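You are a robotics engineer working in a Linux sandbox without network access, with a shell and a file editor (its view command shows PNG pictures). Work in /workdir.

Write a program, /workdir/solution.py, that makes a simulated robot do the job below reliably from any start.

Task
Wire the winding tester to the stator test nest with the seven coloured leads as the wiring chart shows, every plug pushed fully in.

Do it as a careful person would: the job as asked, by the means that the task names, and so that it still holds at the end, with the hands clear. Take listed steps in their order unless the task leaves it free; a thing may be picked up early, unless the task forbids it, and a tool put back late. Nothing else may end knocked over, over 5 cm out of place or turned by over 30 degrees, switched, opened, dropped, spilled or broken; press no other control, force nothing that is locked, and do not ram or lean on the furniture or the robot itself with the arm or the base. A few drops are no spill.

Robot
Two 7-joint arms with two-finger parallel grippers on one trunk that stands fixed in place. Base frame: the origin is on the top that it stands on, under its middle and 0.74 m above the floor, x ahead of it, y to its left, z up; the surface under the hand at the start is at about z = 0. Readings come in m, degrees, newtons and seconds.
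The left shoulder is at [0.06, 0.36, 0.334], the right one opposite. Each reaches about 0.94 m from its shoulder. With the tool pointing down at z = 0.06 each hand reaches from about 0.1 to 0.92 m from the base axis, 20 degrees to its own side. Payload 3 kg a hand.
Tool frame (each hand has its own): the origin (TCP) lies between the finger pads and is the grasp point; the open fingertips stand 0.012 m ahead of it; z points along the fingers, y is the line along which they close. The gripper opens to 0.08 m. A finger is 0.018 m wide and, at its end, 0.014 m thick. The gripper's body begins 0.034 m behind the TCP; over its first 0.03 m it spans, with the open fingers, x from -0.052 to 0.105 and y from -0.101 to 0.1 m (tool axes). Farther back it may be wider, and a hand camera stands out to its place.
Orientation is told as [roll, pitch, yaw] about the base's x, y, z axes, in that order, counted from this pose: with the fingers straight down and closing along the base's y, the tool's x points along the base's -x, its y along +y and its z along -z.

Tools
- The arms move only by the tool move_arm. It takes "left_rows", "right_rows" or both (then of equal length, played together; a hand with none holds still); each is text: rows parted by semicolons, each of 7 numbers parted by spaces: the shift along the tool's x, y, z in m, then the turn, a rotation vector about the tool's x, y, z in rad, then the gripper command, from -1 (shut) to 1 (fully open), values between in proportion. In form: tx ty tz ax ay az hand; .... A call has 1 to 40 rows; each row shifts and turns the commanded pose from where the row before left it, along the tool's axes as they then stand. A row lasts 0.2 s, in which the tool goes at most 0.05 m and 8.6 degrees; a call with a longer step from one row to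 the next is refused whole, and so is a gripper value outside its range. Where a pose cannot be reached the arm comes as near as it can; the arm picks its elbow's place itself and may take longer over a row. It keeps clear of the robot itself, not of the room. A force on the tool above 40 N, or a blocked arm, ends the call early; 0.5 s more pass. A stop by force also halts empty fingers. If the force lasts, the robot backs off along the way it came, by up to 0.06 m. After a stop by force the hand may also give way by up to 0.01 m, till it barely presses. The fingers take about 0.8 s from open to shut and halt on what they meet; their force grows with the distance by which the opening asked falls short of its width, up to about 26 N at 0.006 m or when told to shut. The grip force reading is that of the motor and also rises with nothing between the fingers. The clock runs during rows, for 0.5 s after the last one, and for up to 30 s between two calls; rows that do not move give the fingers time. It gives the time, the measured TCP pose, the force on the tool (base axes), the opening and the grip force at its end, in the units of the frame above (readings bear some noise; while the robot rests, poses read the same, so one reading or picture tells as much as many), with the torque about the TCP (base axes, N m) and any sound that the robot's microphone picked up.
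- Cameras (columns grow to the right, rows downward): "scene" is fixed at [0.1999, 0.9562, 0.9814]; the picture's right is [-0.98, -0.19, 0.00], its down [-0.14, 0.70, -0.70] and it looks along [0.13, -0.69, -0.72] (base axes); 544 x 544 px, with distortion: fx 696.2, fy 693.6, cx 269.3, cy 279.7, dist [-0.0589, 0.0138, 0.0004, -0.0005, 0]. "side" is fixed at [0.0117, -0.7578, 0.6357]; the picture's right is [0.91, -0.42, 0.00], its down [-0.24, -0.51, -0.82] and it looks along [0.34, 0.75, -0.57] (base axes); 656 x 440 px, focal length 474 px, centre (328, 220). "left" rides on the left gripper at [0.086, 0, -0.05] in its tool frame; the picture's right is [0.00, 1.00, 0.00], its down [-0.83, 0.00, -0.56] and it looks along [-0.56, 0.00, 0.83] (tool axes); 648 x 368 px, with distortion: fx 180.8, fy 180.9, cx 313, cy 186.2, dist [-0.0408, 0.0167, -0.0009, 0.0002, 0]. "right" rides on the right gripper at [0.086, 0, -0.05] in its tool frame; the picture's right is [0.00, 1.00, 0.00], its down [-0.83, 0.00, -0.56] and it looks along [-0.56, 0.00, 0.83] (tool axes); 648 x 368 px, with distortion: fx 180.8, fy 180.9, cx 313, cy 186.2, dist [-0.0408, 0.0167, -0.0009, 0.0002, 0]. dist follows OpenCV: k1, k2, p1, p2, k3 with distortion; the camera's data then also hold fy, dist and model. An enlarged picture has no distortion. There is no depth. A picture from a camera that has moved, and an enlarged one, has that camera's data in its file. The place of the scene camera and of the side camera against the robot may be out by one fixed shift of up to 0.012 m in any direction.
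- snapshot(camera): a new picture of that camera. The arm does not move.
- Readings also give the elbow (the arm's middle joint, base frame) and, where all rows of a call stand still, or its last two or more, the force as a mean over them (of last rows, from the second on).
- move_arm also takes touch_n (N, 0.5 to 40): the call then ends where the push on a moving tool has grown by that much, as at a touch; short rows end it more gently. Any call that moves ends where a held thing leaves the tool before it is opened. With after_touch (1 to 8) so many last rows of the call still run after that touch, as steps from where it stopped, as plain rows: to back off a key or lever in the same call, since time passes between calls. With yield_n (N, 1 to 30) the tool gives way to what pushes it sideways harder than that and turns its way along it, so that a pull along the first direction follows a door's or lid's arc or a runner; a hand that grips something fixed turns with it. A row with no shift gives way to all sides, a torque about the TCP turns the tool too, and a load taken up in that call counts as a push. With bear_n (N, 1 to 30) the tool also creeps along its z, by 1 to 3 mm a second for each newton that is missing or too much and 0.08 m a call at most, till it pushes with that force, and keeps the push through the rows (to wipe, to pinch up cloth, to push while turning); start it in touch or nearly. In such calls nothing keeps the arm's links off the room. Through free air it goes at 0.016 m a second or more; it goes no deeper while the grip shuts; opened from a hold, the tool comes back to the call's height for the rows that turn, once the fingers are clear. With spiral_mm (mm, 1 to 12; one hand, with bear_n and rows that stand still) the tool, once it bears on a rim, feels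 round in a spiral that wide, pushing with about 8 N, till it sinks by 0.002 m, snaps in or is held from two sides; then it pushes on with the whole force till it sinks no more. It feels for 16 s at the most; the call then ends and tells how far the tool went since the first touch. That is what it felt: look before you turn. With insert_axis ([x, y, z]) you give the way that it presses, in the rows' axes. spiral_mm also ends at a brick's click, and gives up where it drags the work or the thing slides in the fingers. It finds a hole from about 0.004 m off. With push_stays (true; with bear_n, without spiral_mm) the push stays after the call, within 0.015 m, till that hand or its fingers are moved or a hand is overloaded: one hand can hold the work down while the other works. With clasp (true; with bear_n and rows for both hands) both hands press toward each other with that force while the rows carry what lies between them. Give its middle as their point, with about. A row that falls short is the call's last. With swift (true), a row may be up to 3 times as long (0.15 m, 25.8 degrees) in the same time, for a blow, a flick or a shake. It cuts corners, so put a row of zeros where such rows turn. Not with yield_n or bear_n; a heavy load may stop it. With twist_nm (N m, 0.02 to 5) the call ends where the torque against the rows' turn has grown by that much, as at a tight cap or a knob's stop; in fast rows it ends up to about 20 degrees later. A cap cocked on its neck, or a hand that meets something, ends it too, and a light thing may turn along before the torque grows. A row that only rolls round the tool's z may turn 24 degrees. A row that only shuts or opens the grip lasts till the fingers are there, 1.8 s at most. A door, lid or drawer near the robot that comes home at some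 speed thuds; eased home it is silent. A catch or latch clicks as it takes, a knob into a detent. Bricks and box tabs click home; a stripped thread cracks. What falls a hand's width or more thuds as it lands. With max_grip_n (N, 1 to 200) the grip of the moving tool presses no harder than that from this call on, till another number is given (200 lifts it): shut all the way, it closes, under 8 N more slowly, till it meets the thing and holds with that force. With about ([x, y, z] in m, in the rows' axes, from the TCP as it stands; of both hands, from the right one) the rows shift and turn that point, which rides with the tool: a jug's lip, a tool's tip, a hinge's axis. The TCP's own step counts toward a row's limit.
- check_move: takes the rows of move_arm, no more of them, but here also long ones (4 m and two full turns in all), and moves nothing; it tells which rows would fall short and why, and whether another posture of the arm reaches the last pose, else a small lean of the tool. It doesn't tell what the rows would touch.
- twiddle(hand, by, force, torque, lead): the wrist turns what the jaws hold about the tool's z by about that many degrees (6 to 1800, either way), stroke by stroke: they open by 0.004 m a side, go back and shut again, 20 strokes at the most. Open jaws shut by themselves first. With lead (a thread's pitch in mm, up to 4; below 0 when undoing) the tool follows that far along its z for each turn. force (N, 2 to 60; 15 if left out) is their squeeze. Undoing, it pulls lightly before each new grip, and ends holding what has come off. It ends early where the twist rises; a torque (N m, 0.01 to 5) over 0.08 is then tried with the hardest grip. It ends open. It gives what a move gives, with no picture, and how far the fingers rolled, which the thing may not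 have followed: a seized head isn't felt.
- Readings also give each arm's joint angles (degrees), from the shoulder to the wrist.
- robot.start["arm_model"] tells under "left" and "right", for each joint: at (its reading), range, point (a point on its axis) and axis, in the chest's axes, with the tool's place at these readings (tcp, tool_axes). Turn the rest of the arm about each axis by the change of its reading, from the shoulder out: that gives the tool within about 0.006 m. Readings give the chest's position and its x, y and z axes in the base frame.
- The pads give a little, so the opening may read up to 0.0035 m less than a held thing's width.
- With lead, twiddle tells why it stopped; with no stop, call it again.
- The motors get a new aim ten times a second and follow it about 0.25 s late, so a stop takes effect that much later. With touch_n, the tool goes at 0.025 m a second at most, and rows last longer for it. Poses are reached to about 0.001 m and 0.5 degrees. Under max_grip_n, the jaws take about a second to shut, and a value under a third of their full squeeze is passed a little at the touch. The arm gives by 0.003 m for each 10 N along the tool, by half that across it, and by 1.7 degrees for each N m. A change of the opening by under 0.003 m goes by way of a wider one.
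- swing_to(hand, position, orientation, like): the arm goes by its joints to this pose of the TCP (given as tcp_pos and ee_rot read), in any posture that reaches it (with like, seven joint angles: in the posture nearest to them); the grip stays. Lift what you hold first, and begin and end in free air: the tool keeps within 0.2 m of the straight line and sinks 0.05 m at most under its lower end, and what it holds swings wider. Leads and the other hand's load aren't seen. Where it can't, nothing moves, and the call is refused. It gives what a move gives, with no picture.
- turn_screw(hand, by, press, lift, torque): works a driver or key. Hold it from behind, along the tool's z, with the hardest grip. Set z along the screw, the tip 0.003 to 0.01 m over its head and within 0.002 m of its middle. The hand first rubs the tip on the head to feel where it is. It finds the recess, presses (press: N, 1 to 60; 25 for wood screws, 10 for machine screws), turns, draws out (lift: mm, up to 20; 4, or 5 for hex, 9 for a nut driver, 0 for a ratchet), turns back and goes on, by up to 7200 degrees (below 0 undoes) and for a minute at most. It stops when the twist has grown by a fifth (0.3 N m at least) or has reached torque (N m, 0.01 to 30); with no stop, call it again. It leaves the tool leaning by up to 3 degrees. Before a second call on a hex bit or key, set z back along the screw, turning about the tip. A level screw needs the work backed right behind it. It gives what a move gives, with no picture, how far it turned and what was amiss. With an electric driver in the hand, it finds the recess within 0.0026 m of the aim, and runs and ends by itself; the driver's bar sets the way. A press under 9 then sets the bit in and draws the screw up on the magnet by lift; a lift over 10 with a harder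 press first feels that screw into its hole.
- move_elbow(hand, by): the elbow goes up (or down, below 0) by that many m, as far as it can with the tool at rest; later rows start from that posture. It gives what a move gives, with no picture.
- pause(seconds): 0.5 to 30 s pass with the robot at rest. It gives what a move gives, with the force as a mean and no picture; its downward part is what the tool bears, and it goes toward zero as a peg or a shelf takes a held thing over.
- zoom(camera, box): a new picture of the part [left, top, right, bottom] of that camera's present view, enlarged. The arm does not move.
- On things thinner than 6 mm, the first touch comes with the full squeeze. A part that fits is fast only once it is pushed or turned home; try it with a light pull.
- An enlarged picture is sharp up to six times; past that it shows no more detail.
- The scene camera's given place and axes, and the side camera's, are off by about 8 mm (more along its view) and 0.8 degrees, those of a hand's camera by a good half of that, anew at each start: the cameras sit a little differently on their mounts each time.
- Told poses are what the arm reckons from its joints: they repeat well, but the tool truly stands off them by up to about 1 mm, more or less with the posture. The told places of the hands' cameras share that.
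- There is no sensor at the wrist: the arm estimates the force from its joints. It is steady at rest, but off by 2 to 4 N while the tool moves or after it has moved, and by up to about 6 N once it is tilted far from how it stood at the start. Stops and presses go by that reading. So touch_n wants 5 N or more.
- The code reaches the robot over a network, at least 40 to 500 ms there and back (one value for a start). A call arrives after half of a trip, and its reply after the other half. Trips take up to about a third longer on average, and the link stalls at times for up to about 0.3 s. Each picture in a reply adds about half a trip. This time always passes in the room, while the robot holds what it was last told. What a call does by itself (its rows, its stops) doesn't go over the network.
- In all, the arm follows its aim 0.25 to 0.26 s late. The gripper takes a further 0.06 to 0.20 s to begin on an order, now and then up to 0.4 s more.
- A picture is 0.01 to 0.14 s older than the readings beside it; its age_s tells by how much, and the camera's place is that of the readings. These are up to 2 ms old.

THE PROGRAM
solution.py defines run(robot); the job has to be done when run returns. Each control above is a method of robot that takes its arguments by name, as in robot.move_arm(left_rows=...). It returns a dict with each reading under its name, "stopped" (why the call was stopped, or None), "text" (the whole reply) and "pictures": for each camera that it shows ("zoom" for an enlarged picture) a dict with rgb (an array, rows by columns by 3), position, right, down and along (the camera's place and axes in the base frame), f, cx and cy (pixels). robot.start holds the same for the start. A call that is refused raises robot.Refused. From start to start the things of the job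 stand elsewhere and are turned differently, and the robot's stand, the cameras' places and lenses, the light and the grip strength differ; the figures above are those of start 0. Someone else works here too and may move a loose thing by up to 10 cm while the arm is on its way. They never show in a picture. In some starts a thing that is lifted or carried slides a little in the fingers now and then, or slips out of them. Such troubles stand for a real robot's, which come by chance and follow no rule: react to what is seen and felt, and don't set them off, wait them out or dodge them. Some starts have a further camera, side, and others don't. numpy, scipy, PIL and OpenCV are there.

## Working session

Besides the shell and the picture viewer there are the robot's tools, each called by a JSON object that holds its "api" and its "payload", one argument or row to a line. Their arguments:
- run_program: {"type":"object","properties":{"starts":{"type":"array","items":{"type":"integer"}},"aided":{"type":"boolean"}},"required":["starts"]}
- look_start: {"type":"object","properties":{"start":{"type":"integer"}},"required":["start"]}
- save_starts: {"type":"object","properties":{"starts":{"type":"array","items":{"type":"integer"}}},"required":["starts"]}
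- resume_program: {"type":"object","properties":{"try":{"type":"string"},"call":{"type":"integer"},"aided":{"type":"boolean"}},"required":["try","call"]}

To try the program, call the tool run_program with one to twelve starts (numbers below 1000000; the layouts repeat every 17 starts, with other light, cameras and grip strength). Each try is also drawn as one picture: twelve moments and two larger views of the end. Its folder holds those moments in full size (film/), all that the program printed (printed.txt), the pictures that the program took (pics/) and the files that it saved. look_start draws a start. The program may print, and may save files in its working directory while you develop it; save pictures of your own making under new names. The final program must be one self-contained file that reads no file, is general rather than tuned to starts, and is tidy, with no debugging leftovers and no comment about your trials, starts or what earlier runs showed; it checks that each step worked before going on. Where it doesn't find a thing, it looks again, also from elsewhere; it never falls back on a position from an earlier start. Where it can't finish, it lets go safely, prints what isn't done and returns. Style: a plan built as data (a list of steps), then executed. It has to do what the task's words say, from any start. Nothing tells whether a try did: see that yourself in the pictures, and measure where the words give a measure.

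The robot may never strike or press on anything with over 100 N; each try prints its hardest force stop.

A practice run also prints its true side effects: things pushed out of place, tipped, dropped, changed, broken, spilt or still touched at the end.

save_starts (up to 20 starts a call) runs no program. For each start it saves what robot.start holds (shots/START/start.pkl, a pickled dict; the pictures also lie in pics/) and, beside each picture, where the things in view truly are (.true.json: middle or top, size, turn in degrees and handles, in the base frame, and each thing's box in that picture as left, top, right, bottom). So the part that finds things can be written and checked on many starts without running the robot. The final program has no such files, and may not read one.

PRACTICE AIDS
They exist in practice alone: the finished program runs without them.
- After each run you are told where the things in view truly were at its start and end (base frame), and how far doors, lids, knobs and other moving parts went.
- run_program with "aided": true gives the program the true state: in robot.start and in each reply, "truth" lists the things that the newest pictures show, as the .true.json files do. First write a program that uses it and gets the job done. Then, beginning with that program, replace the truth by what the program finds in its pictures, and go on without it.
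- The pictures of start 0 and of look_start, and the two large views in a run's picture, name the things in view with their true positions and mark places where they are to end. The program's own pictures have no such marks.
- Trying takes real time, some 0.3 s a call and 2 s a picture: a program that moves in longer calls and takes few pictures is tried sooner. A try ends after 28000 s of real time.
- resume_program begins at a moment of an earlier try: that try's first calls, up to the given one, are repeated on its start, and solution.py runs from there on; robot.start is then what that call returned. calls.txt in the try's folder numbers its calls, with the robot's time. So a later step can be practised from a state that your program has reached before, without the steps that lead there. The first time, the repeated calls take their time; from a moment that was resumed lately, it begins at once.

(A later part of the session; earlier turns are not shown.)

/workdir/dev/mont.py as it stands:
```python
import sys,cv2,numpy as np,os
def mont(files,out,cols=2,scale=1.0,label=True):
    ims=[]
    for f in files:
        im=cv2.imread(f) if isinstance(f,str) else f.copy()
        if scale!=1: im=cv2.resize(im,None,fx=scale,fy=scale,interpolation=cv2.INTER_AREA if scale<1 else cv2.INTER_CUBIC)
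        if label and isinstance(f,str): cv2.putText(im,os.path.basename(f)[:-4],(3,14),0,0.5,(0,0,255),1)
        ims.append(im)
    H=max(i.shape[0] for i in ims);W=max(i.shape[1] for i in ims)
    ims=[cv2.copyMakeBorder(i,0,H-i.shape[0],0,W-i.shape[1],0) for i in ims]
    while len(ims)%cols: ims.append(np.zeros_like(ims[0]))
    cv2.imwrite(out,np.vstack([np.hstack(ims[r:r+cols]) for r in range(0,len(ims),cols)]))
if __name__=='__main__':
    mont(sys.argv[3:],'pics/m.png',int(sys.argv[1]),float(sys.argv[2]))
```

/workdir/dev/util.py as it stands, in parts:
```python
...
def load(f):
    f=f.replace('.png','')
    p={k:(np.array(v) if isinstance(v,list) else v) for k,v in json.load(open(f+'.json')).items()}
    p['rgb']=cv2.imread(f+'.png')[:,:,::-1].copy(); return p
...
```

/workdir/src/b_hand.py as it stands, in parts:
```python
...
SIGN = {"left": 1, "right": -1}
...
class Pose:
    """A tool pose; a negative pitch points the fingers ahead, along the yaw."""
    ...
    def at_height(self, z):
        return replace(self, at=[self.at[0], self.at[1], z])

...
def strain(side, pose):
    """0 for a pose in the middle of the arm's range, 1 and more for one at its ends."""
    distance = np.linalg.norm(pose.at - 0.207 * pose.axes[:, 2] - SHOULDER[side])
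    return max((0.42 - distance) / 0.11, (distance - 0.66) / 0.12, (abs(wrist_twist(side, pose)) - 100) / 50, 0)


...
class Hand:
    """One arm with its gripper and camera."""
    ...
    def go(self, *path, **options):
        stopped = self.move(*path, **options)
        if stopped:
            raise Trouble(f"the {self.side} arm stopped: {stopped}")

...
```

```bash
cd /workdir && ls runs shots | head -60; ls runs/006_start0 runs/006_start0/film; python3 /tmp/a.py
```

```text
runs:
002_start0
003_start0
004_start0
005_start0
005_start1
005_start10
005_start11
005_start13
005_start14
005_start16
005_start2
005_start3
005_start5
005_start6
005_start9
006_start0

shots:
0
1
10
11
12
13
14
15
16
2
3
4
5
6
7
8
9
runs/006_start0:
calls.txt
film
film.png
log.txt
pics
printed.txt
solution.py

runs/006_start0/film:
00_0s.png
01_20s.png
02_32s.png
03_53s.png
04_63s.png
05_79s.png
06_91s.png
07_107s.png
08_120s.png
09_137s.png
10_153s.png
11_165s.png
0 0.3 0.3 0.4 red1.00/61 red1.00/61 red0.50/2 yel1.00/61 yel0.98/61 yel0.44/2 blu0.99/61 blu0.99/61 blu0.48/2 whi0.98/61 whi0.96/61 bla0.95/61 bla0.93/61 ora1.00/61 ora0.98/61 ora0.47/1 gre0.80/61 gre0.86/61 [1 4 2 3 2 2 1 1 1 3]
1 0.3 0.3 0.4 red1.00/61 red1.00/61 red0.47/2 yel0.96/61 yel0.97/61 yel0.46/2 blu0.99/61 blu1.00/61 blu0.50/1 whi0.99/61 whi0.99/61 whi0.54/3 bla0.94/61 bla0.91/61 ora0.99/61 ora0.99/61 gre0.97/61 gre0.87/61 [2 3 3 2 1 2 3 2 2 1]
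2 0.2 0.3 0.4 red1.00/61 red1.00/61 red0.47/2 yel1.00/61 yel0.99/61 yel0.50/2 blu0.99/61 blu0.99/61 blu0.42/2 whi1.00/61 whi0.94/61 whi0.46/61 bla0.85/61 bla0.90/61 ora0.99/61 ora0.99/61 ora0.48/2 gre0.86/61 gre0.89/61 [2 2 3 1 2 1 3 1 2 2]
3 0.2 0.3 0.4 red1.00/61 red1.00/61 red0.49/2 yel1.00/61 yel0.99/61 yel0.46/2 blu0.99/61 blu1.00/61 blu0.47/2 whi1.00/61 whi0.98/61 whi0.46/3 bla0.91/61 bla0.91/61 ora1.00/61 ora0.99/61 ora0.50/1 gre0.92/61 gre0.86/61 [3 1 3 0 1 1 2 1 2 1]
5 0.2 0.3 0.4 red0.99/61 red1.00/61 red0.47/2 yel0.99/61 yel0.96/61 yel0.52/2 blu0.99/61 blu0.99/61 blu0.53/2 whi0.98/61 whi0.99/61 whi0.44/61 bla0.93/61 bla0.72/61 ora0.99/61 ora0.94/61 ora0.50/2 gre0.86/50 gre0.80/61 gre0.46/2 [2 3 2 1 0 3 1 2 1 3]
6 0.3 0.3 0.4 red1.00/61 red1.00/61 red0.48/2 yel1.00/61 yel0.99/61 yel0.48/1 blu0.99/61 blu0.99/61 blu0.48/2 whi0.99/61 whi0.93/61 whi0.44/5 bla0.91/61 bla0.62/61 bla0.52/1 ora1.00/61 ora0.99/61 ora0.48/2 gre0.85/61 gre0.85/61 gre0.47/1 [2 2 4 2 1 2 3 3 3 1]
9 0.2 0.3 0.4 red1.00/61 red1.00/61 red0.58/2 yel0.99/61 yel1.00/61 yel0.48/1 blu0.99/61 blu0.99/61 blu0.57/2 whi0.98/61 whi0.86/61 bla0.93/61 bla0.92/61 ora0.93/61 ora0.98/61 ora0.51/2 gre0.94/61 gre0.88/61 [0 2 2 2 0 1 2 1 2 2]
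10 0.2 0.3 0.4 red0.99/61 red1.00/61 red0.53/2 yel0.99/61 yel0.99/61 yel0.47/2 blu0.99/61 blu0.99/61 blu0.43/2 whi0.98/61 whi0.97/61 whi0.64/9 bla0.98/61 bla0.70/61 bla0.56/2 ora0.99/61 ora0.99/61 ora0.54/2 gre0.93/61 gre0.73/61 [ 2 11  1  7  3 10  0  4  1  6]
11 0.2 0.3 0.4 red0.99/61 red1.00/61 red0.57/2 yel0.94/61 yel0.94/61 yel0.48/2 blu0.98/61 blu0.99/61 blu0.46/2 whi0.97/61 whi0.99/61 bla0.93/61 bla0.90/61 ora1.00/61 ora1.00/61 gre0.89/61 gre0.73/61 gre0.48/2 [3 2 5 2 1 3 3 2 5 2]
13 0.2 0.2 0.4 red0.99/61 red0.97/61 red0.52/1 yel1.00/61 yel0.99/61 yel0.50/2 blu0.99/61 blu1.00/61 blu0.49/2 whi0.99/61 whi0.98/61 bla0.98/61 bla0.51/2 ora0.97/61 ora0.98/61 ora0.50/2 gre0.91/61 gre0.81/61 [  6   6   5   5   4   7 520   4   6   5]
14 0.2 0.3 0.4 red0.99/61 red0.99/61 red0.53/2 yel0.99/61 yel0.98/61 yel0.56/2 blu0.99/61 blu0.99/61 blu0.47/2 whi0.98/61 whi0.97/61 whi0.45/3 bla0.93/61 bla0.95/61 bla0.50/2 ora0.99/61 ora0.99/61 ora0.50/2 gre0.85/61 gre0.82/61 [1 1 2 1 1 2 2 1 1 1]
16 0.2 0.3 0.4 red1.00/61 red1.00/61 red0.45/2 yel0.99/61 yel0.99/61 yel0.56/2 blu1.00/61 blu0.99/61 blu0.47/2 whi1.00/61 whi0.99/61 whi0.54/3 bla0.96/61 bla0.64/61 ora0.99/61 ora0.99/61 ora0.55/2 gre0.92/61 gre0.84/61 [2 2 1 2 2 2 0 1 1 4]
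```

View /workdir/pics/m.png

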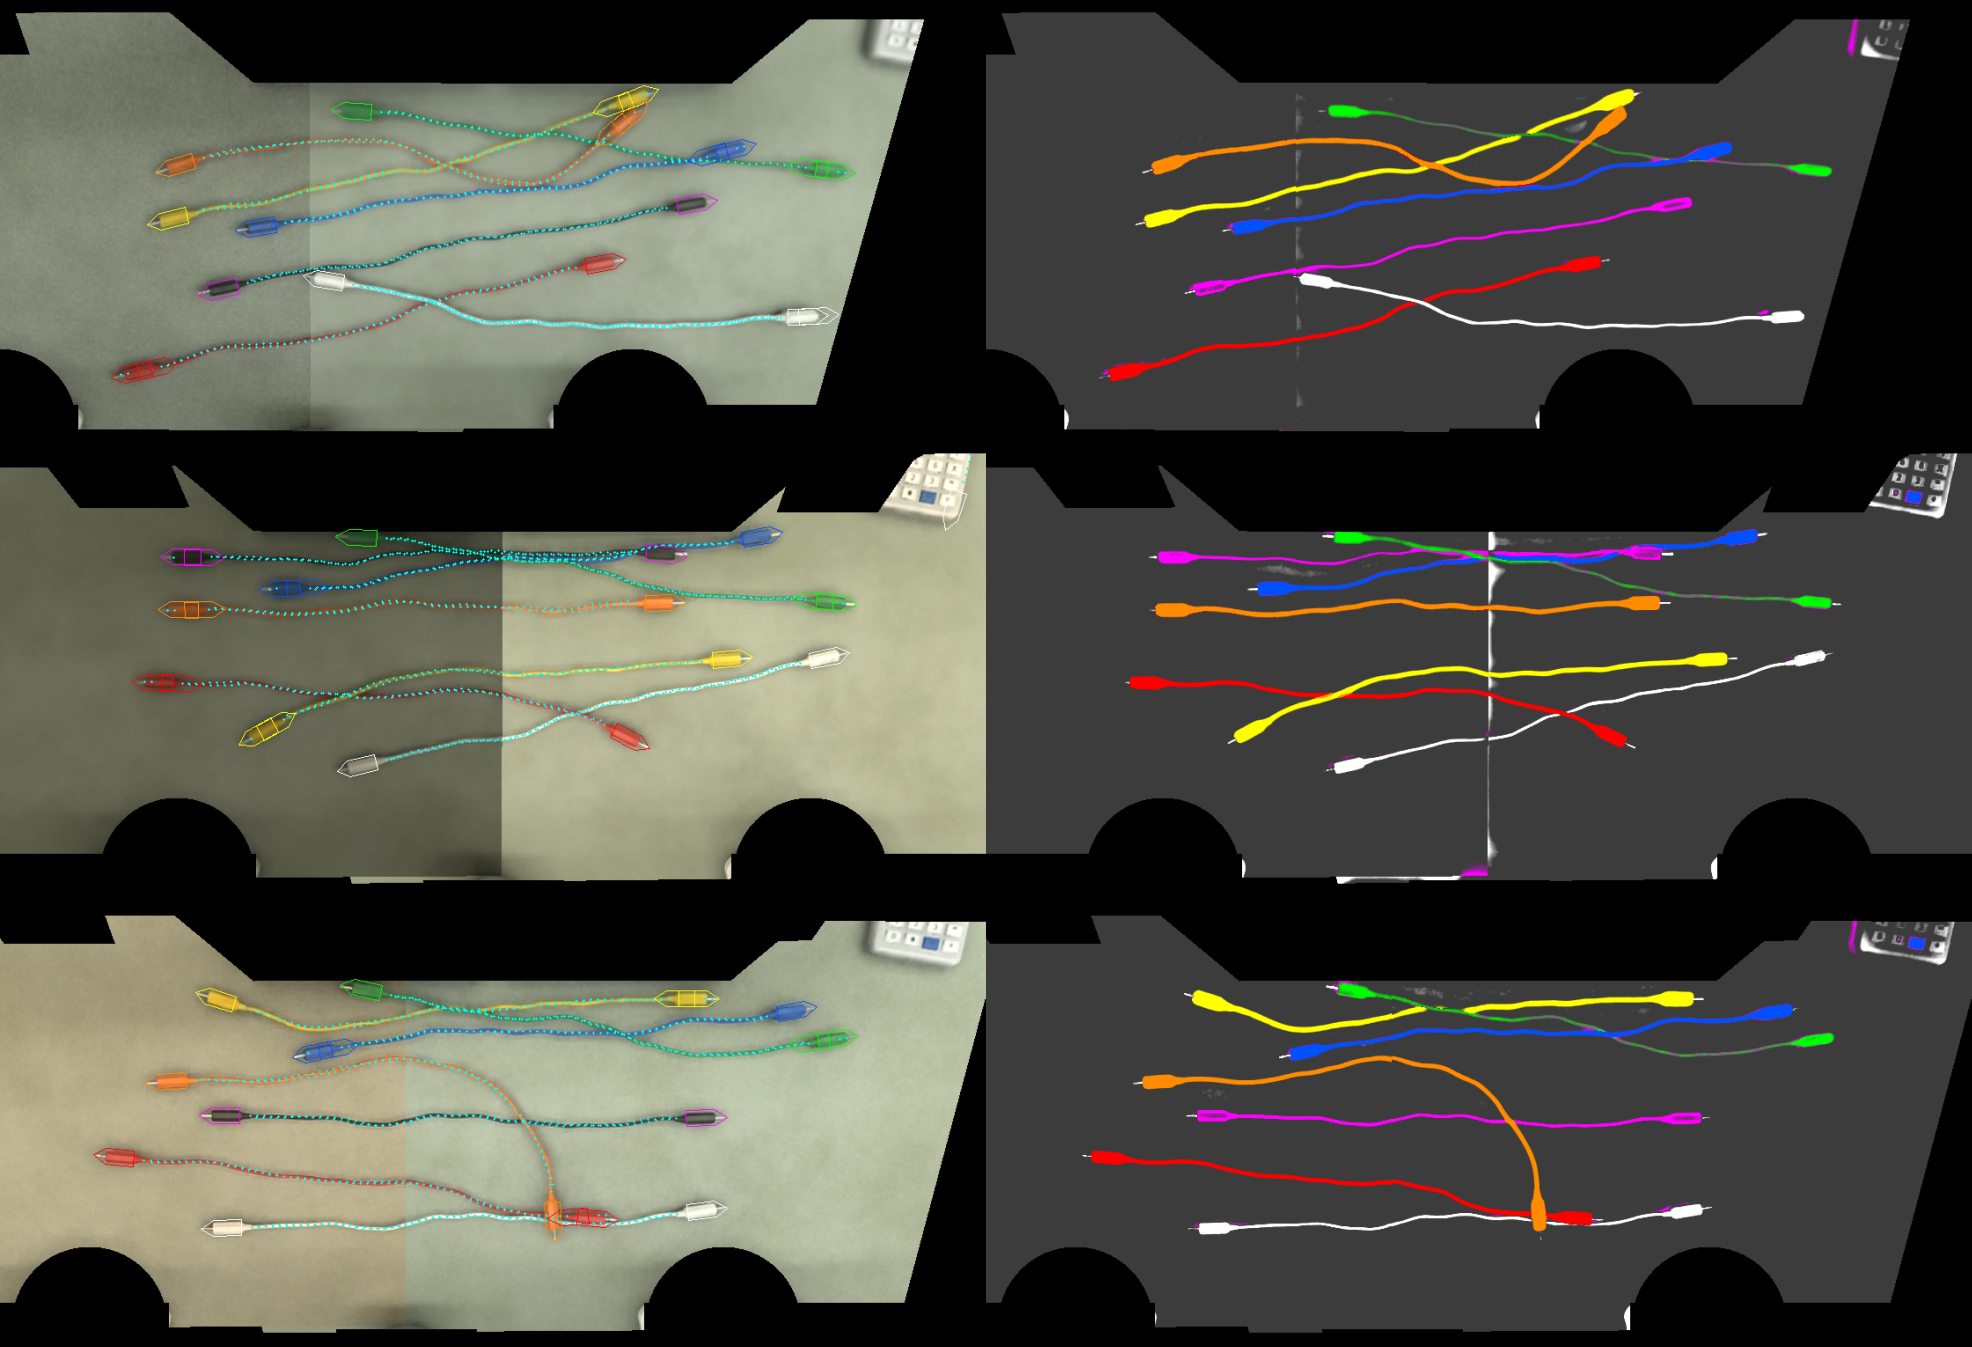

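```bash
cd /workdir && ls runs/006_start0/pics/*zoom.png | tr '\n' ' '; cat runs/006_start0/calls.txt | cut -c1-100 | sed -n 25,75p; f=$(ls runs/006_start0/pics/*zoom.png | sed -n 11,28p); python3 dev/mont.py 3 0.9 $f
```

```text
runs/006_start0/pics/003_zoom.png runs/006_start0/pics/004_zoom.png runs/006_start0/pics/008_zoom.png runs/006_start0/pics/011_zoom.png runs/006_start0/pics/013_zoom.png runs/006_start0/pics/015_zoom.png runs/006_start0/pics/021_zoom.png runs/006_start0/pics/024_zoom.png runs/006_start0/pics/026_zoom.png runs/006_start0/pics/028_zoom.png runs/006_start0/pics/034_zoom.png runs/006_start0/pics/036_zoom.png runs/006_start0/pics/038_zoom.png runs/006_start0/pics/040_zoom.png runs/006_start0/pics/044_zoom.png runs/006_start0/pics/060_zoom.png runs/006_start0/pics/065_zoom.png runs/006_start0/pics/071_zoom.png runs/006_start0/pics/073_zoom.png runs/006_start0/pics/075_zoom.png runs/006_start0/pics/077_zoom.png runs/006_start0/pics/081_zoom.png runs/006_start0/pics/097_zoom.png runs/006_start0/pics/102_zoom.png runs/006_start0/pics/107_zoom.png runs/006_start0/pics/110_zoom.png runs/006_start0/pics/112_zoom.png runs/006_start0/pics/114_zoom.png runs/006_start0/pics/118_zoom.png runs/006_start0/pics/133_zoom.png runs/006_start0/pics/139_zoom.png 25 41.2 s move_arm
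26 46.3 s move_arm
27 46.5 s zoom
28 47.7 s move_arm
29 47.9 s zoom
30 49.2 s move_arm
31 49.4 s zoom
32 50.7 s move_arm
33 50.8 s zoom
34 52.6 s move_arm
35 57.3 s move_arm
36 57.4 s zoom
37 57.7 s snapshot
38 58.7 s move_arm
39 59.6 s move_arm
40 60.5 s move_arm
41 61.4 s move_arm
42 62.3 s move_arm
43 63.2 s move_arm
44 64.2 s move_arm
45 65.1 s move_arm
46 66.0 s move_arm
47 66.8 s move_arm
48 67.7 s move_arm
49 68.7 s move_arm
50 68.9 s zoom
51 69.9 s move_arm
52 71.0 s move_arm
53 72.3 s move_arm
54 73.4 s move_arm
55 73.5 s zoom
56 73.8 s snapshot
57 79.0 s move_arm
58 85.1 s move_arm
59 85.3 s zoom
60 86.5 s move_arm
61 86.7 s zoom
62 88.1 s move_arm
63 88.2 s zoom
64 89.4 s move_arm
65 89.6 s zoom
66 91.4 s move_arm
67 95.7 s move_arm
68 95.9 s zoom
69 96.2 s snapshot
70 97.2 s move_arm
71 98.1 s move_arm
72 99.0 s move_arm
73 99.9 s move_arm
74 100.8 s move_arm
75 101.7 s move_arm
```

View /workdir/pics/m.png

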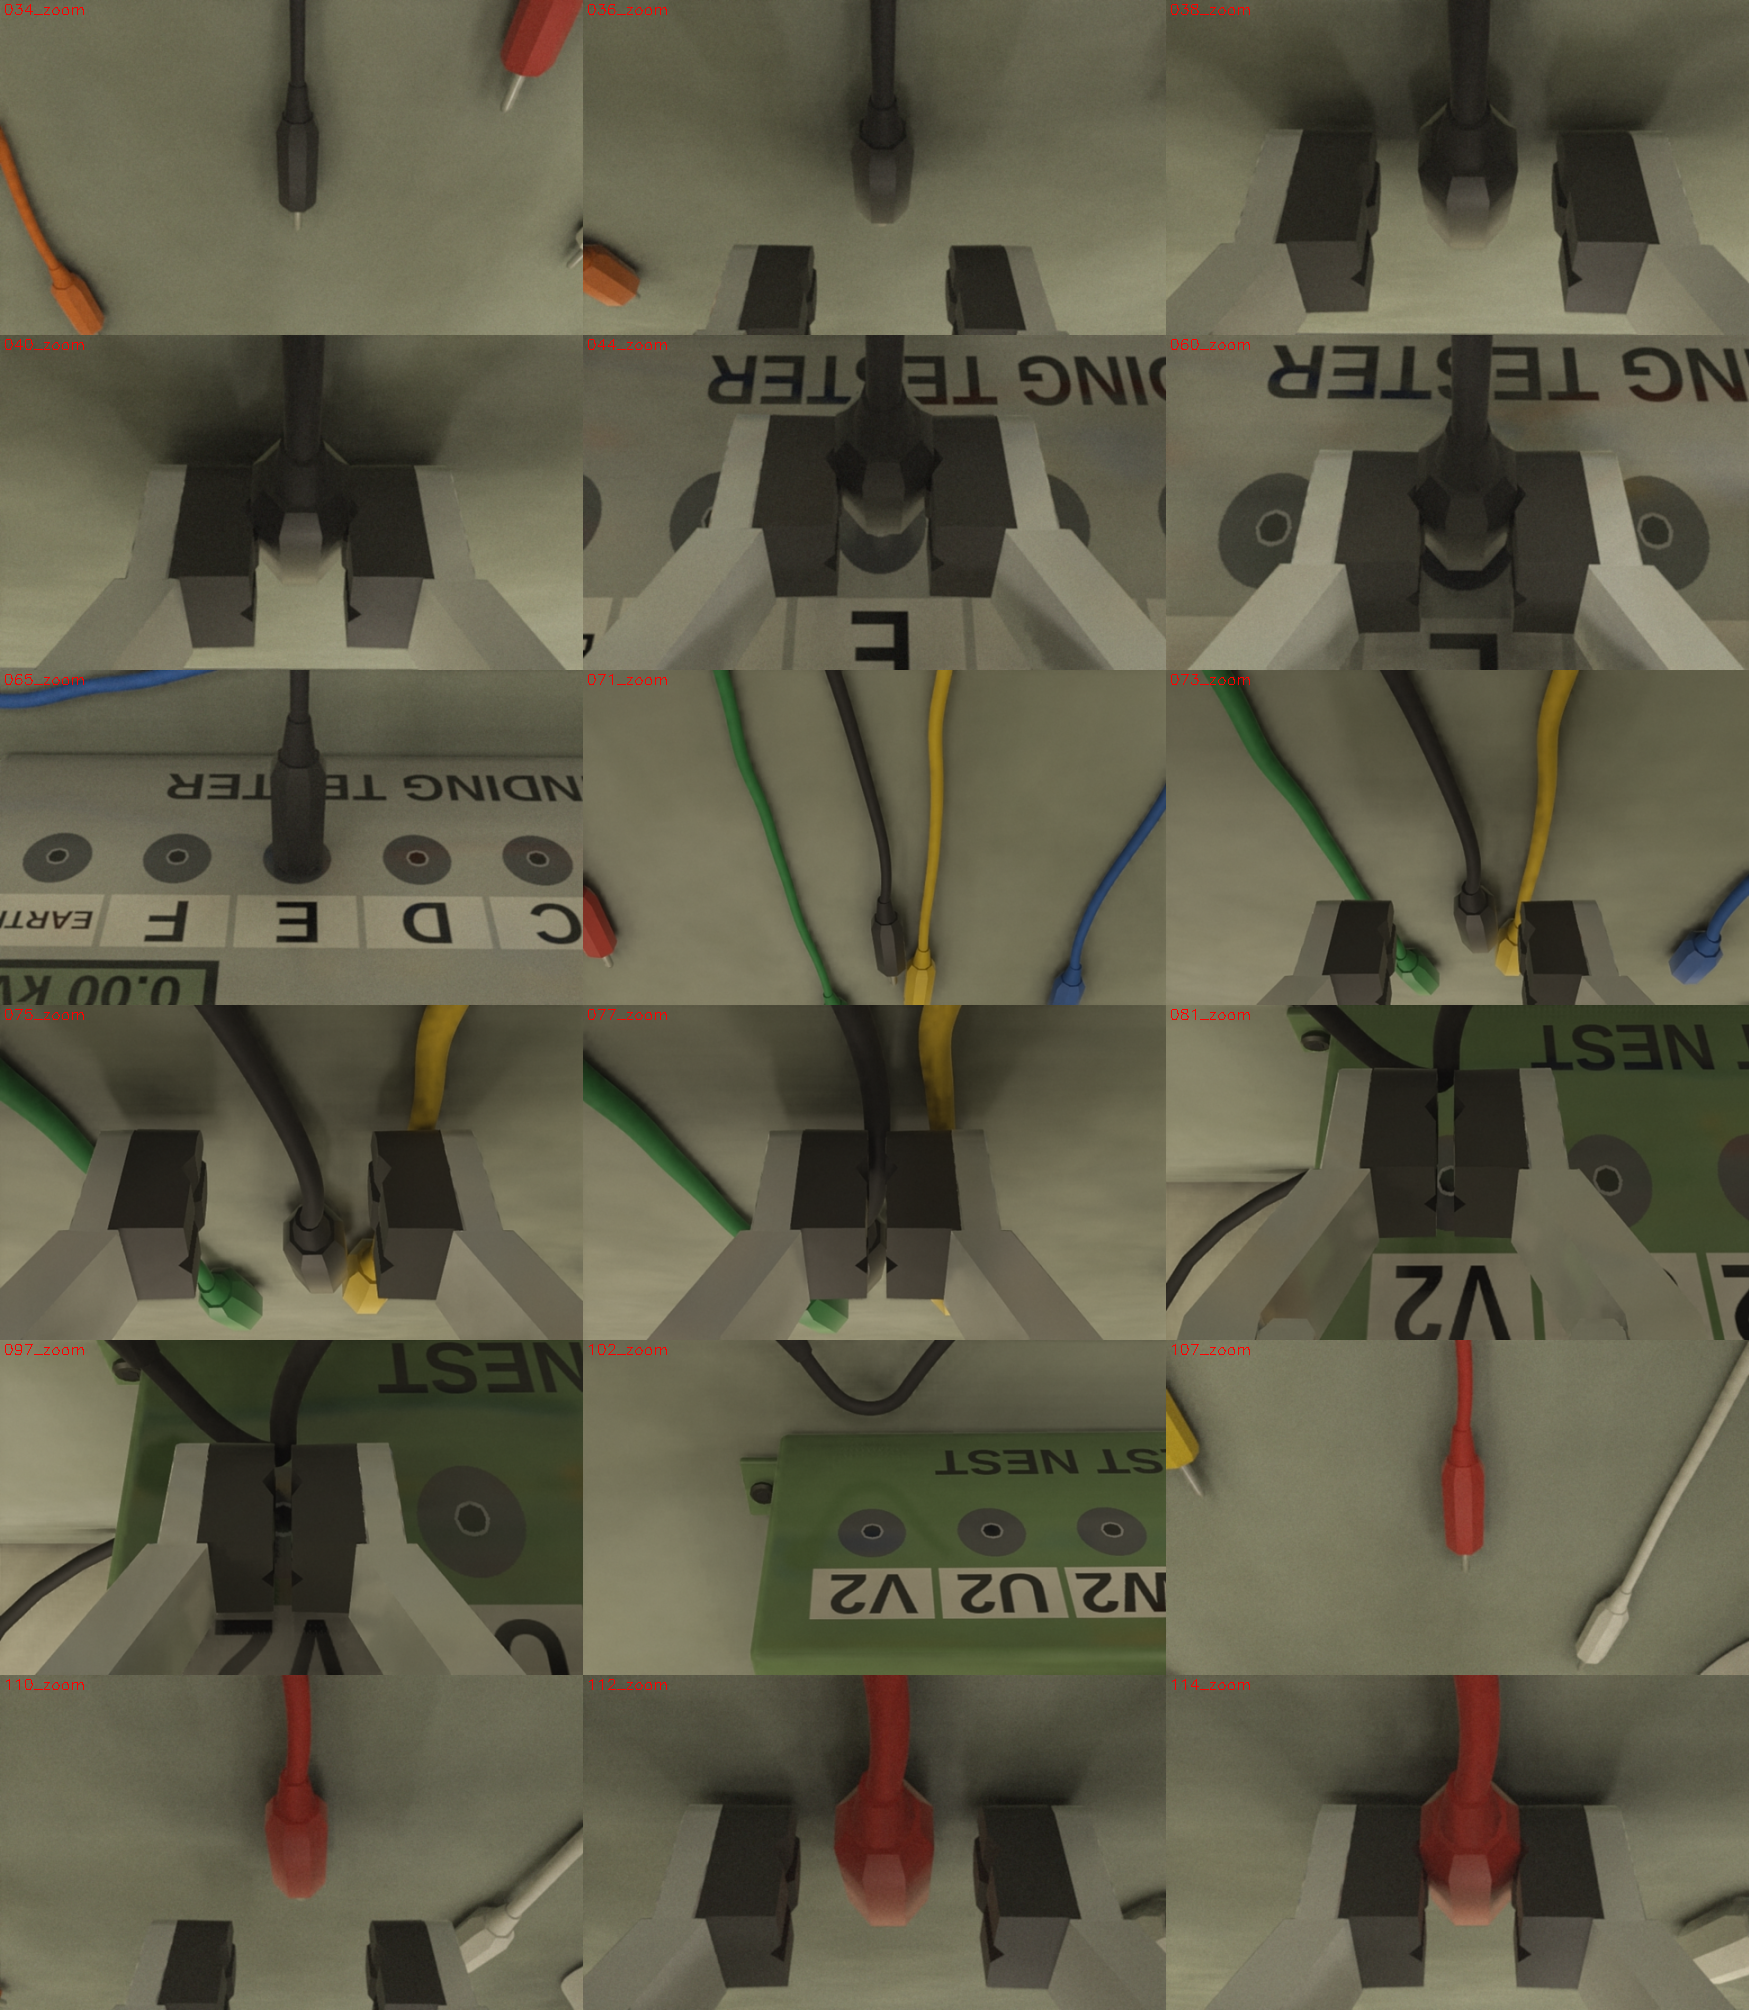

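```bash
cd /workdir && cat > dev/exp2.py <<'EOF'

LOG = open('log.txt', 'w')
def log(*a):
    print(*[np.round(x, 4).tolist() if isinstance(x, np.ndarray) else x for x in a], file=LOG, flush=True)
def run(robot):
    H = {s: Hand(robot, s) for s in SIGN}
    L, R = H['left'], H['right']
    R.go(Pose([0.30, -0.62, 0.42], 0, 0))
    L.go(Pose([0.33, 0.1, 0.31], 0, 20))
    n = 0
    for yaw in (-90, -45, 90):
        for y in (-0.5, -0.42, -0.34, -0.26, -0.18, -0.1, 0.0, 0.1, 0.2, 0.3, 0.4, 0.5):
            out = []
            for x in (0.14, 0.18, 0.22, 0.26, 0.30, 0.34, 0.40):
                g = Pose([x, y, 0.015], yaw, -17)
                rows = L.rows([g.at_height(0.2), g], 9, 999)
                rows = L.rows([g.at_height(0.2), g], 0.1, 20)
                r = robot.check_move(left_rows=';'.join(a for a, _ in rows))
                t = r['text']
                if n < 3 or (yaw, y, x) in ((-90, -0.34, 0.18), (-90, 0.3, 0.22), (-90, 0.0, 0.14), (-90, 0.0, 0.3)): log(yaw, y, x, {k: v for k, v in r.items() if k != 'pictures'})
                n += 1
                out.append((t, strain('left', g)))
            log(yaw, y, [(len(t), round(s, 1)) for t, s in out])
            log('   ', '|'.join(t.replace('\n', ' ')[-110:] for t, s in out), ) if 0 else None
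            import pickle; pickle.dump(out, open(f'o_{yaw}_{y}.pkl', 'wb'))
EOF
cat src/a_head.py src/b_hand.py dev/exp2.py > solution.py
```

```text
(no output)
```

{"api": "run_program", "payload": {
  "starts": [0]
}}

```text
start 0: the program ran to its end; ended at 55 s after 254 calls; force stops 0; side effects: none; picture: runs/007_start0/film.png
truly, at the start (base frame, m): white test lead middle [0.135, 0.035, 0.003]; white plug middle [0.187, 0.3, 0.006], turned 160.0 degrees; white plug middle [0.083, -0.23, 0.006], turned 108.0 degrees; red test lead middle [0.212, -0.038, 0.003]; red plug middle [0.243, 0.228, 0.006], turned -159.0 degrees; red plug middle [0.19, -0.307, 0.006], turned -21.0 degrees; green test lead middle [0.241, -0.123, 0.003]; green plug middle [0.163, 0.133, 0.006], turned -156.0 degrees; green plug middle [0.291, -0.386, 0.006], turned 18.0 degrees; black test lead middle [0.306, 0.008, 0.003]; black plug middle [0.305, 0.278, 0.006], turned 173.0 degrees; black plug middle [0.308, -0.262, 0.006], turned 84.0 degrees; yellow test lead middle [0.329, -0.08, 0.003]; yellow plug middle [0.327, 0.19, 0.006], turned 8.0 degrees; yellow plug middle [0.33, -0.35, 0.006], turned 166.0 degrees; orange test lead middle [0.386, 0.091, 0.003]
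truly, at the end (base frame, m): white test lead middle [0.135, 0.035, 0.003]; white plug middle [0.187, 0.3, 0.006], turned 160.0 degrees; white plug middle [0.083, -0.23, 0.006], turned 108.0 degrees; red test lead middle [0.212, -0.038, 0.003]; red plug middle [0.243, 0.228, 0.006], turned -159.0 degrees; red plug middle [0.19, -0.307, 0.006], turned -21.0 degrees; green test lead middle [0.241, -0.123, 0.003]; green plug middle [0.163, 0.133, 0.006], turned -156.0 degrees; green plug middle [0.291, -0.386, 0.006], turned 18.0 degrees; black test lead middle [0.306, 0.008, 0.003]; black plug middle [0.305, 0.278, 0.006], turned 173.0 degrees; black plug middle [0.308, -0.262, 0.006], turned 84.0 degrees; yellow test lead middle [0.329, -0.08, 0.003]; yellow plug middle [0.327, 0.19, 0.006], turned 8.0 degrees; yellow plug middle [0.33, -0.35, 0.006], turned 166.0 degrees; orange test lead middle [0.386, 0.091, 0.003]
```

```bash
cd /workdir/runs/007_start0 && grep -v '\[(' log.txt | cut -c1-900; python3 - <<'EOF'
import pickle,glob,re,collections
c=collections.Counter()
for f in glob.glob('o_*.pkl'):
    for t,s in pickle.load(open(f,'rb')):
        c[re.sub(r'[-\d.]+','#',t)[-200:]]+=1
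for k,v in c.most_common(8): print(v,repr(k))
EOF
```

```text
-90 -0.5 0.14 {'stopped': None, 'text': 'left hand would fall short: row 4, 5, 6, 7, 8, 9 (row 4: the arm would meet the other arm; short by 0.019 m and 3.0 degrees; no clear posture reaches the last pose from here)', 'left hand would fall short': 'row 4, 5, 6, 7, 8, 9 (row 4: the arm would meet the other arm; short by 0.019 m and 3.0 degrees; no clear posture reaches the last pose from here)'}
-90 -0.5 0.18 {'stopped': None, 'text': 'left hand would fall short: row 5, 6, 7, 8, 9 (row 5: the arm would meet the other arm; short by 0.032 m and 5.0 degrees; no clear posture reaches the last pose from here)', 'left hand would fall short': 'row 5, 6, 7, 8, 9 (row 5: the arm would meet the other arm; short by 0.032 m and 5.0 degrees; no clear posture reaches the last pose from here)'}
-90 -0.5 0.22 {'stopped': None, 'text': 'left hand would fall short: row 6, 7, 8, 9 (row 6: the arm would meet the other arm; short by 0.065 m and 10.0 degrees; no clear posture reaches the last pose from here)', 'left hand would fall short': 'row 6, 7, 8, 9 (row 6: the arm would meet the other arm; short by 0.065 m and 10.0 degrees; no clear posture reaches the last pose from here)'}
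-90 -0.34 0.18 {'stopped': None, 'text': 'left hand would fall short: row 4, 5, 6, 7 (row 4: the arm would meet the other arm; short by 0.06 m and 12.0 degrees; no clear posture reaches the last pose from here)', 'left hand would fall short': 'row 4, 5, 6, 7 (row 4: the arm would meet the other arm; short by 0.06 m and 12.0 degrees; no clear posture reaches the last pose from here)'}
-90 0.0 0.14 {'stopped': None, 'text': "left hand would fall short: row 7 (row 7: the arm would meet the robot's body; short by 0.006 m and 0.0 degrees; no clear posture reaches the last pose from here; it does with the tool turned by [0.0, 14.0, -4.0] degrees about the base axes)", 'left hand would fall short': "row 7 (row 7: the arm would meet the robot's body; short by 0.006 m and 0.0 degrees; no clear posture reaches the last pose from here; it does with the tool turned by [0.0, 14.0, -4.0] degrees about the base axes)"}
-90 0.0 0.3 {'stopped': None, 'text': 'every row is in reach', 'every row is in reach': ''}
-90 0.3 0.22 {'stopped': None, 'text': 'left hand would fall short: row 4, 5, 6, 7 (row 4: joint 2, 4 at its end (1 is at the shoulder); short by 0.04 m and 15.0 degrees; no clear posture reaches the last pose from here)', 'left hand would fall short': 'row 4, 5, 6, 7 (row 4: joint 2, 4 at its end (1 is at the shoulder); short by 0.04 m and 15.0 degrees; no clear posture reaches the last pose from here)'}
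122 'every row is in reach'
14 'left hand would fall short: row #, #, #, # (row #: the arm would meet the other arm; short by # m and # degrees; no clear posture reaches the last pose from here)'
9 'ow #: joint #, # at its end (# is at the shoulder); short by # m and # degrees; no clear posture reaches the last pose from here; it does with the tool turned by [#, #, #] degrees about the base axes)'
9 'left hand would fall short: row #, #, #, #, # (row #: the arm would meet the other arm; short by # m and # degrees; no clear posture reaches the last pose from here)'
8 'left hand would fall short: row #, #, # (row #: joint #, # at its end (# is at the shoulder); short by # m and # degrees; another posture of the arm reaches the last pose)'
7 'left hand would fall short: row #, #, #, #, # (row #: joint #, # at its end (# is at the shoulder); short by # m and # degrees; no clear posture reaches the last pose from here)'
5 'left hand would fall short: row #, #, #, # (row #: joint #, # at its end (# is at the shoulder); short by # m and # degrees; no clear posture reaches the last pose from here)'
5 'left hand would fall short: row #, #, #, # (row #: joint #, # at its end (# is at the shoulder); short by # m and # degrees; another posture of the arm reaches the last pose)'
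```

```bash
cd /workdir/runs/007_start0 && python3 - <<'EOF'
import pickle,glob,re
for yaw in (-90,-45,90):
    print('yaw',yaw,' x= .14 .18 .22 .26 .30 .34 .40')
    for y in (-0.5, -0.42, -0.34, -0.26, -0.18, -0.1, 0.0, 0.1, 0.2, 0.3, 0.4, 0.5):
        o=pickle.load(open(f'o_{yaw}_{y}.pkl','rb'))
        def k(t):
            if 'every' in t: return 'ok'
            if 'other arm' in t: return 'ARM'
            if 'body' in t: return 'BODY'
            m=re.search(r'joint ([\d, ]+) at',t)
            return 'J'+m.group(1).replace(', ','') if m else t[40:70]
        print('%5.2f'%y,' '.join('%5s %.1f'%(k(t),s) for t,s in o))
EOF
python3 - <<'EOF'
import pickle,numpy as np
np.set_printoptions(precision=4,suppress=True)
s=pickle.load(open('/workdir/shots/0/start.pkl','rb'))
print(s.keys()); m=s['arm_model']; print(m.keys()); print(m['left'])
EOF
```

```text
yaw -90  x= .14 .18 .22 .26 .30 .34 .40
-0.50   ARM 1.3   ARM 1.3   ARM 1.4   ARM 1.4 (row 7: the arm is stretched;  1.5 (row 7: the arm is stretched;  1.6 (row 7: the arm is stretched;  1.8
-0.42   ARM 0.6   ARM 0.7   ARM 0.7   ARM 0.8    ok 0.9    ok 1.0 : the arm is stretched; short  1.2
-0.34   ARM 0.0   ARM 0.0   ARM 0.1  BODY 0.2    ok 0.3    ok 0.4    ok 0.6
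-0.26   ARM 0.0   ARM 0.0    ok 0.0    ok 0.0    ok 0.0    ok 0.0    ok 0.0
-0.18    ok 0.0    ok 0.0    ok 0.0    ok 0.0    ok 0.0    ok 0.0    ok 0.0
-0.10    ok 0.0    ok 0.0    ok 0.0    ok 0.0    ok 0.0    ok 0.0    ok 0.0
 0.00  BODY 0.8    ok 0.7    ok 0.5    ok 0.4    ok 0.2    ok 0.0    ok 0.0
 0.10   J24 1.6   J24 1.4    ok 1.2    ok 1.0    ok 0.8    ok 0.5    ok 0.1
 0.20   J24 2.2   J24 2.0   J24 1.8   J24 1.5    ok 1.2    ok 0.9    ok 0.4
 0.30   J24 2.5   J24 2.3   J24 2.0   J24 1.7  BODY 1.4    ok 1.0    ok 0.5
 0.40   J24 2.2   J24 2.0   J24 1.8   J24 1.5  BODY 1.2    ok 0.9    ok 0.4
 0.50   J24 1.6   J24 1.4  BODY 1.2   J24 1.0  BODY 0.8    ok 0.5    ok 0.1
yaw -45  x= .14 .18 .22 .26 .30 .34 .40
-0.50   ARM 1.4   ARM 1.4   ARM 1.5   ARM 1.5   ARM 1.6 (row 7: the arm is stretched;  1.7  9 (row 6: the arm is stretche 1.8
-0.42   ARM 0.7   ARM 0.8   ARM 0.8   ARM 0.9   ARM 0.9    ok 1.0 : the arm is stretched; short  1.2
-0.34   ARM 0.1   ARM 0.1   ARM 0.2    ok 0.2    ok 0.3    ok 0.4    ok 0.6
-0.26   ARM 0.0   ARM 0.0   ARM 0.0    ok 0.0    ok 0.0    ok 0.0    ok 0.0
-0.18   ARM 0.0   ARM 0.0    ok 0.0    ok 0.0    ok 0.0    ok 0.0    ok 0.0
-0.10  BODY 0.0    ok 0.0    ok 0.0    ok 0.0    ok 0.0    ok 0.0    ok 0.0
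 0.00    ok 0.7    ok 0.7    ok 0.6    ok 0.4    ok 0.2    ok 0.1    ok 0.0
 0.10   J24 1.5   J24 1.5    J4 1.3    ok 1.1    ok 0.9    ok 0.7    ok 0.3
 0.20   J24 2.2   J24 2.1   J24 2.0    J4 1.7    J4 1.5    ok 1.2    ok 0.7
 0.30    J4 2.7   J24 2.5   J24 2.3   J24 2.0   J24 1.7  BODY 1.4    ok 0.9
 0.40  BODY 2.4  BODY 2.3   J24 2.1   J24 1.9  BODY 1.6  BODY 1.3    ok 0.8
 0.50  BODY 1.8  BODY 1.7    J4 1.6  BODY 1.4  BODY 1.1    ok 0.9    ok 0.5
yaw 90  x= .14 .18 .22 .26 .30 .34 .40
-0.50   ARM 2.3 14, 15, 16 (row 12: the arm is 2.3 14, 15, 16 (row 12: the arm is 2.4 14, 15, 16 (row 12: the arm is 2.4 14, 15, 16 (row 12: the arm is 2.5 13, 14, 15, 16 (row 11: the ar 2.6 13, 14, 15, 16 (row 11: the ar 2.7
-0.42   ARM 1.6   ARM 1.6 15, 16 (row 13: the arm is str 1.7 15, 16 (row 13: the arm is str 1.8 15, 16 (row 13: the arm is str 1.9 15, 16 (row 13: the arm is str 2.0 14, 15, 16 (row 12: the arm is 2.1
-0.34   ARM 1.0   ARM 1.0   ARM 1.1   ARM 1.1    ok 1.2 16 (row 14: the arm is stretch 1.3 16 (row 14: the arm is stretch 1.5
-0.26   ARM 0.8   ARM 0.9   ARM 1.0    ok 1.0    ok 1.1    ok 1.1    ok 1.2
-0.18   ARM 0.9   ARM 0.9    ok 1.0    ok 1.1    ok 1.1    ok 1.2    ok 1.3
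-0.10    ok 0.9    ok 1.0    ok 1.0    ok 1.1    ok 1.2    ok 1.3    ok 1.4
 0.00  BODY 0.9    ok 1.0    ok 1.1    ok 1.2    ok 1.3    ok 1.4    ok 1.5
 0.10    ok 1.0    ok 1.1    ok 1.2    ok 1.3    ok 1.4    ok 1.5    ok 1.6
 0.20  BODY 1.4  BODY 1.3  BODY 1.4    ok 1.5    ok 1.6    ok 1.5    ok 1.4
 0.30   J24 2.1   J24 1.9   J24 1.7   J24 1.4    ok 1.2    ok 1.2    ok 1.1
 0.40   J24 2.5   J24 2.3   J24 2.0   J24 1.7  BODY 1.4    ok 1.0    ok 0.8
 0.50   J24 2.3   J24 2.1   J24 1.9  BODY 1.6  BODY 1.3    ok 1.0    ok 0.5
dict_keys(['stopped', 'text', 'time_s', 'left_tcp_pos', 'left_ee_rot', 'left_ft_force', 'left_ft_torque', 'left_width', 'left_finger_force', 'left_joint angles', 'left_elbow', 'right_tcp_pos', 'right_ee_rot', 'right_ft_force', 'right_ft_torque', 'right_width', 'right_finger_force', 'right_joint angles', 'right_elbow', 'chest position', 'chest axes', 'pictures', 'arm_model'])
dict_keys(['left', 'right'])
{'at': [16.09, -6.71, 5.08, 127.46, 0.75, 59.13, 20.68], 'range': [[-164.0, 164.0], [-99.0, 99.0], [-164.0, 164.0], [6.0, 174.0], [-164.0, 164.0], [-33.0, 179.0], [-209.0, 119.0]], 'point': [[0.06, 0.36, 0.0], [0.06, 0.36, 0.0], [0.0245, 0.3702, 0.3139], [0.1009, 0.3406, 0.3235], [0.4485, 0.2076, 0.1979], [0.4485, 0.2076, 0.1979], [0.5309, 0.1763, 0.091]], 'axis': [[0.0, 0.0, -1.0], [0.2772, 0.9608, 0.0], [0.1122, -0.0324, -0.9932], [0.3606, 0.9327, 0.0103], [-0.8033, 0.3049, 0.5117], [0.3544, 0.9351, -0.0009], [-0.0012, 0.0014, 1.0]], 'slides': [False, False, False, False, False, False, False], 'tcp': [0.531, 0.1761, -0.009], 'tool_axes': [[-1.0, 0.0013, -0.0012], [0.0013, 1.0, -0.0014], [0.0012, -0.0014, -1.0]]}
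```

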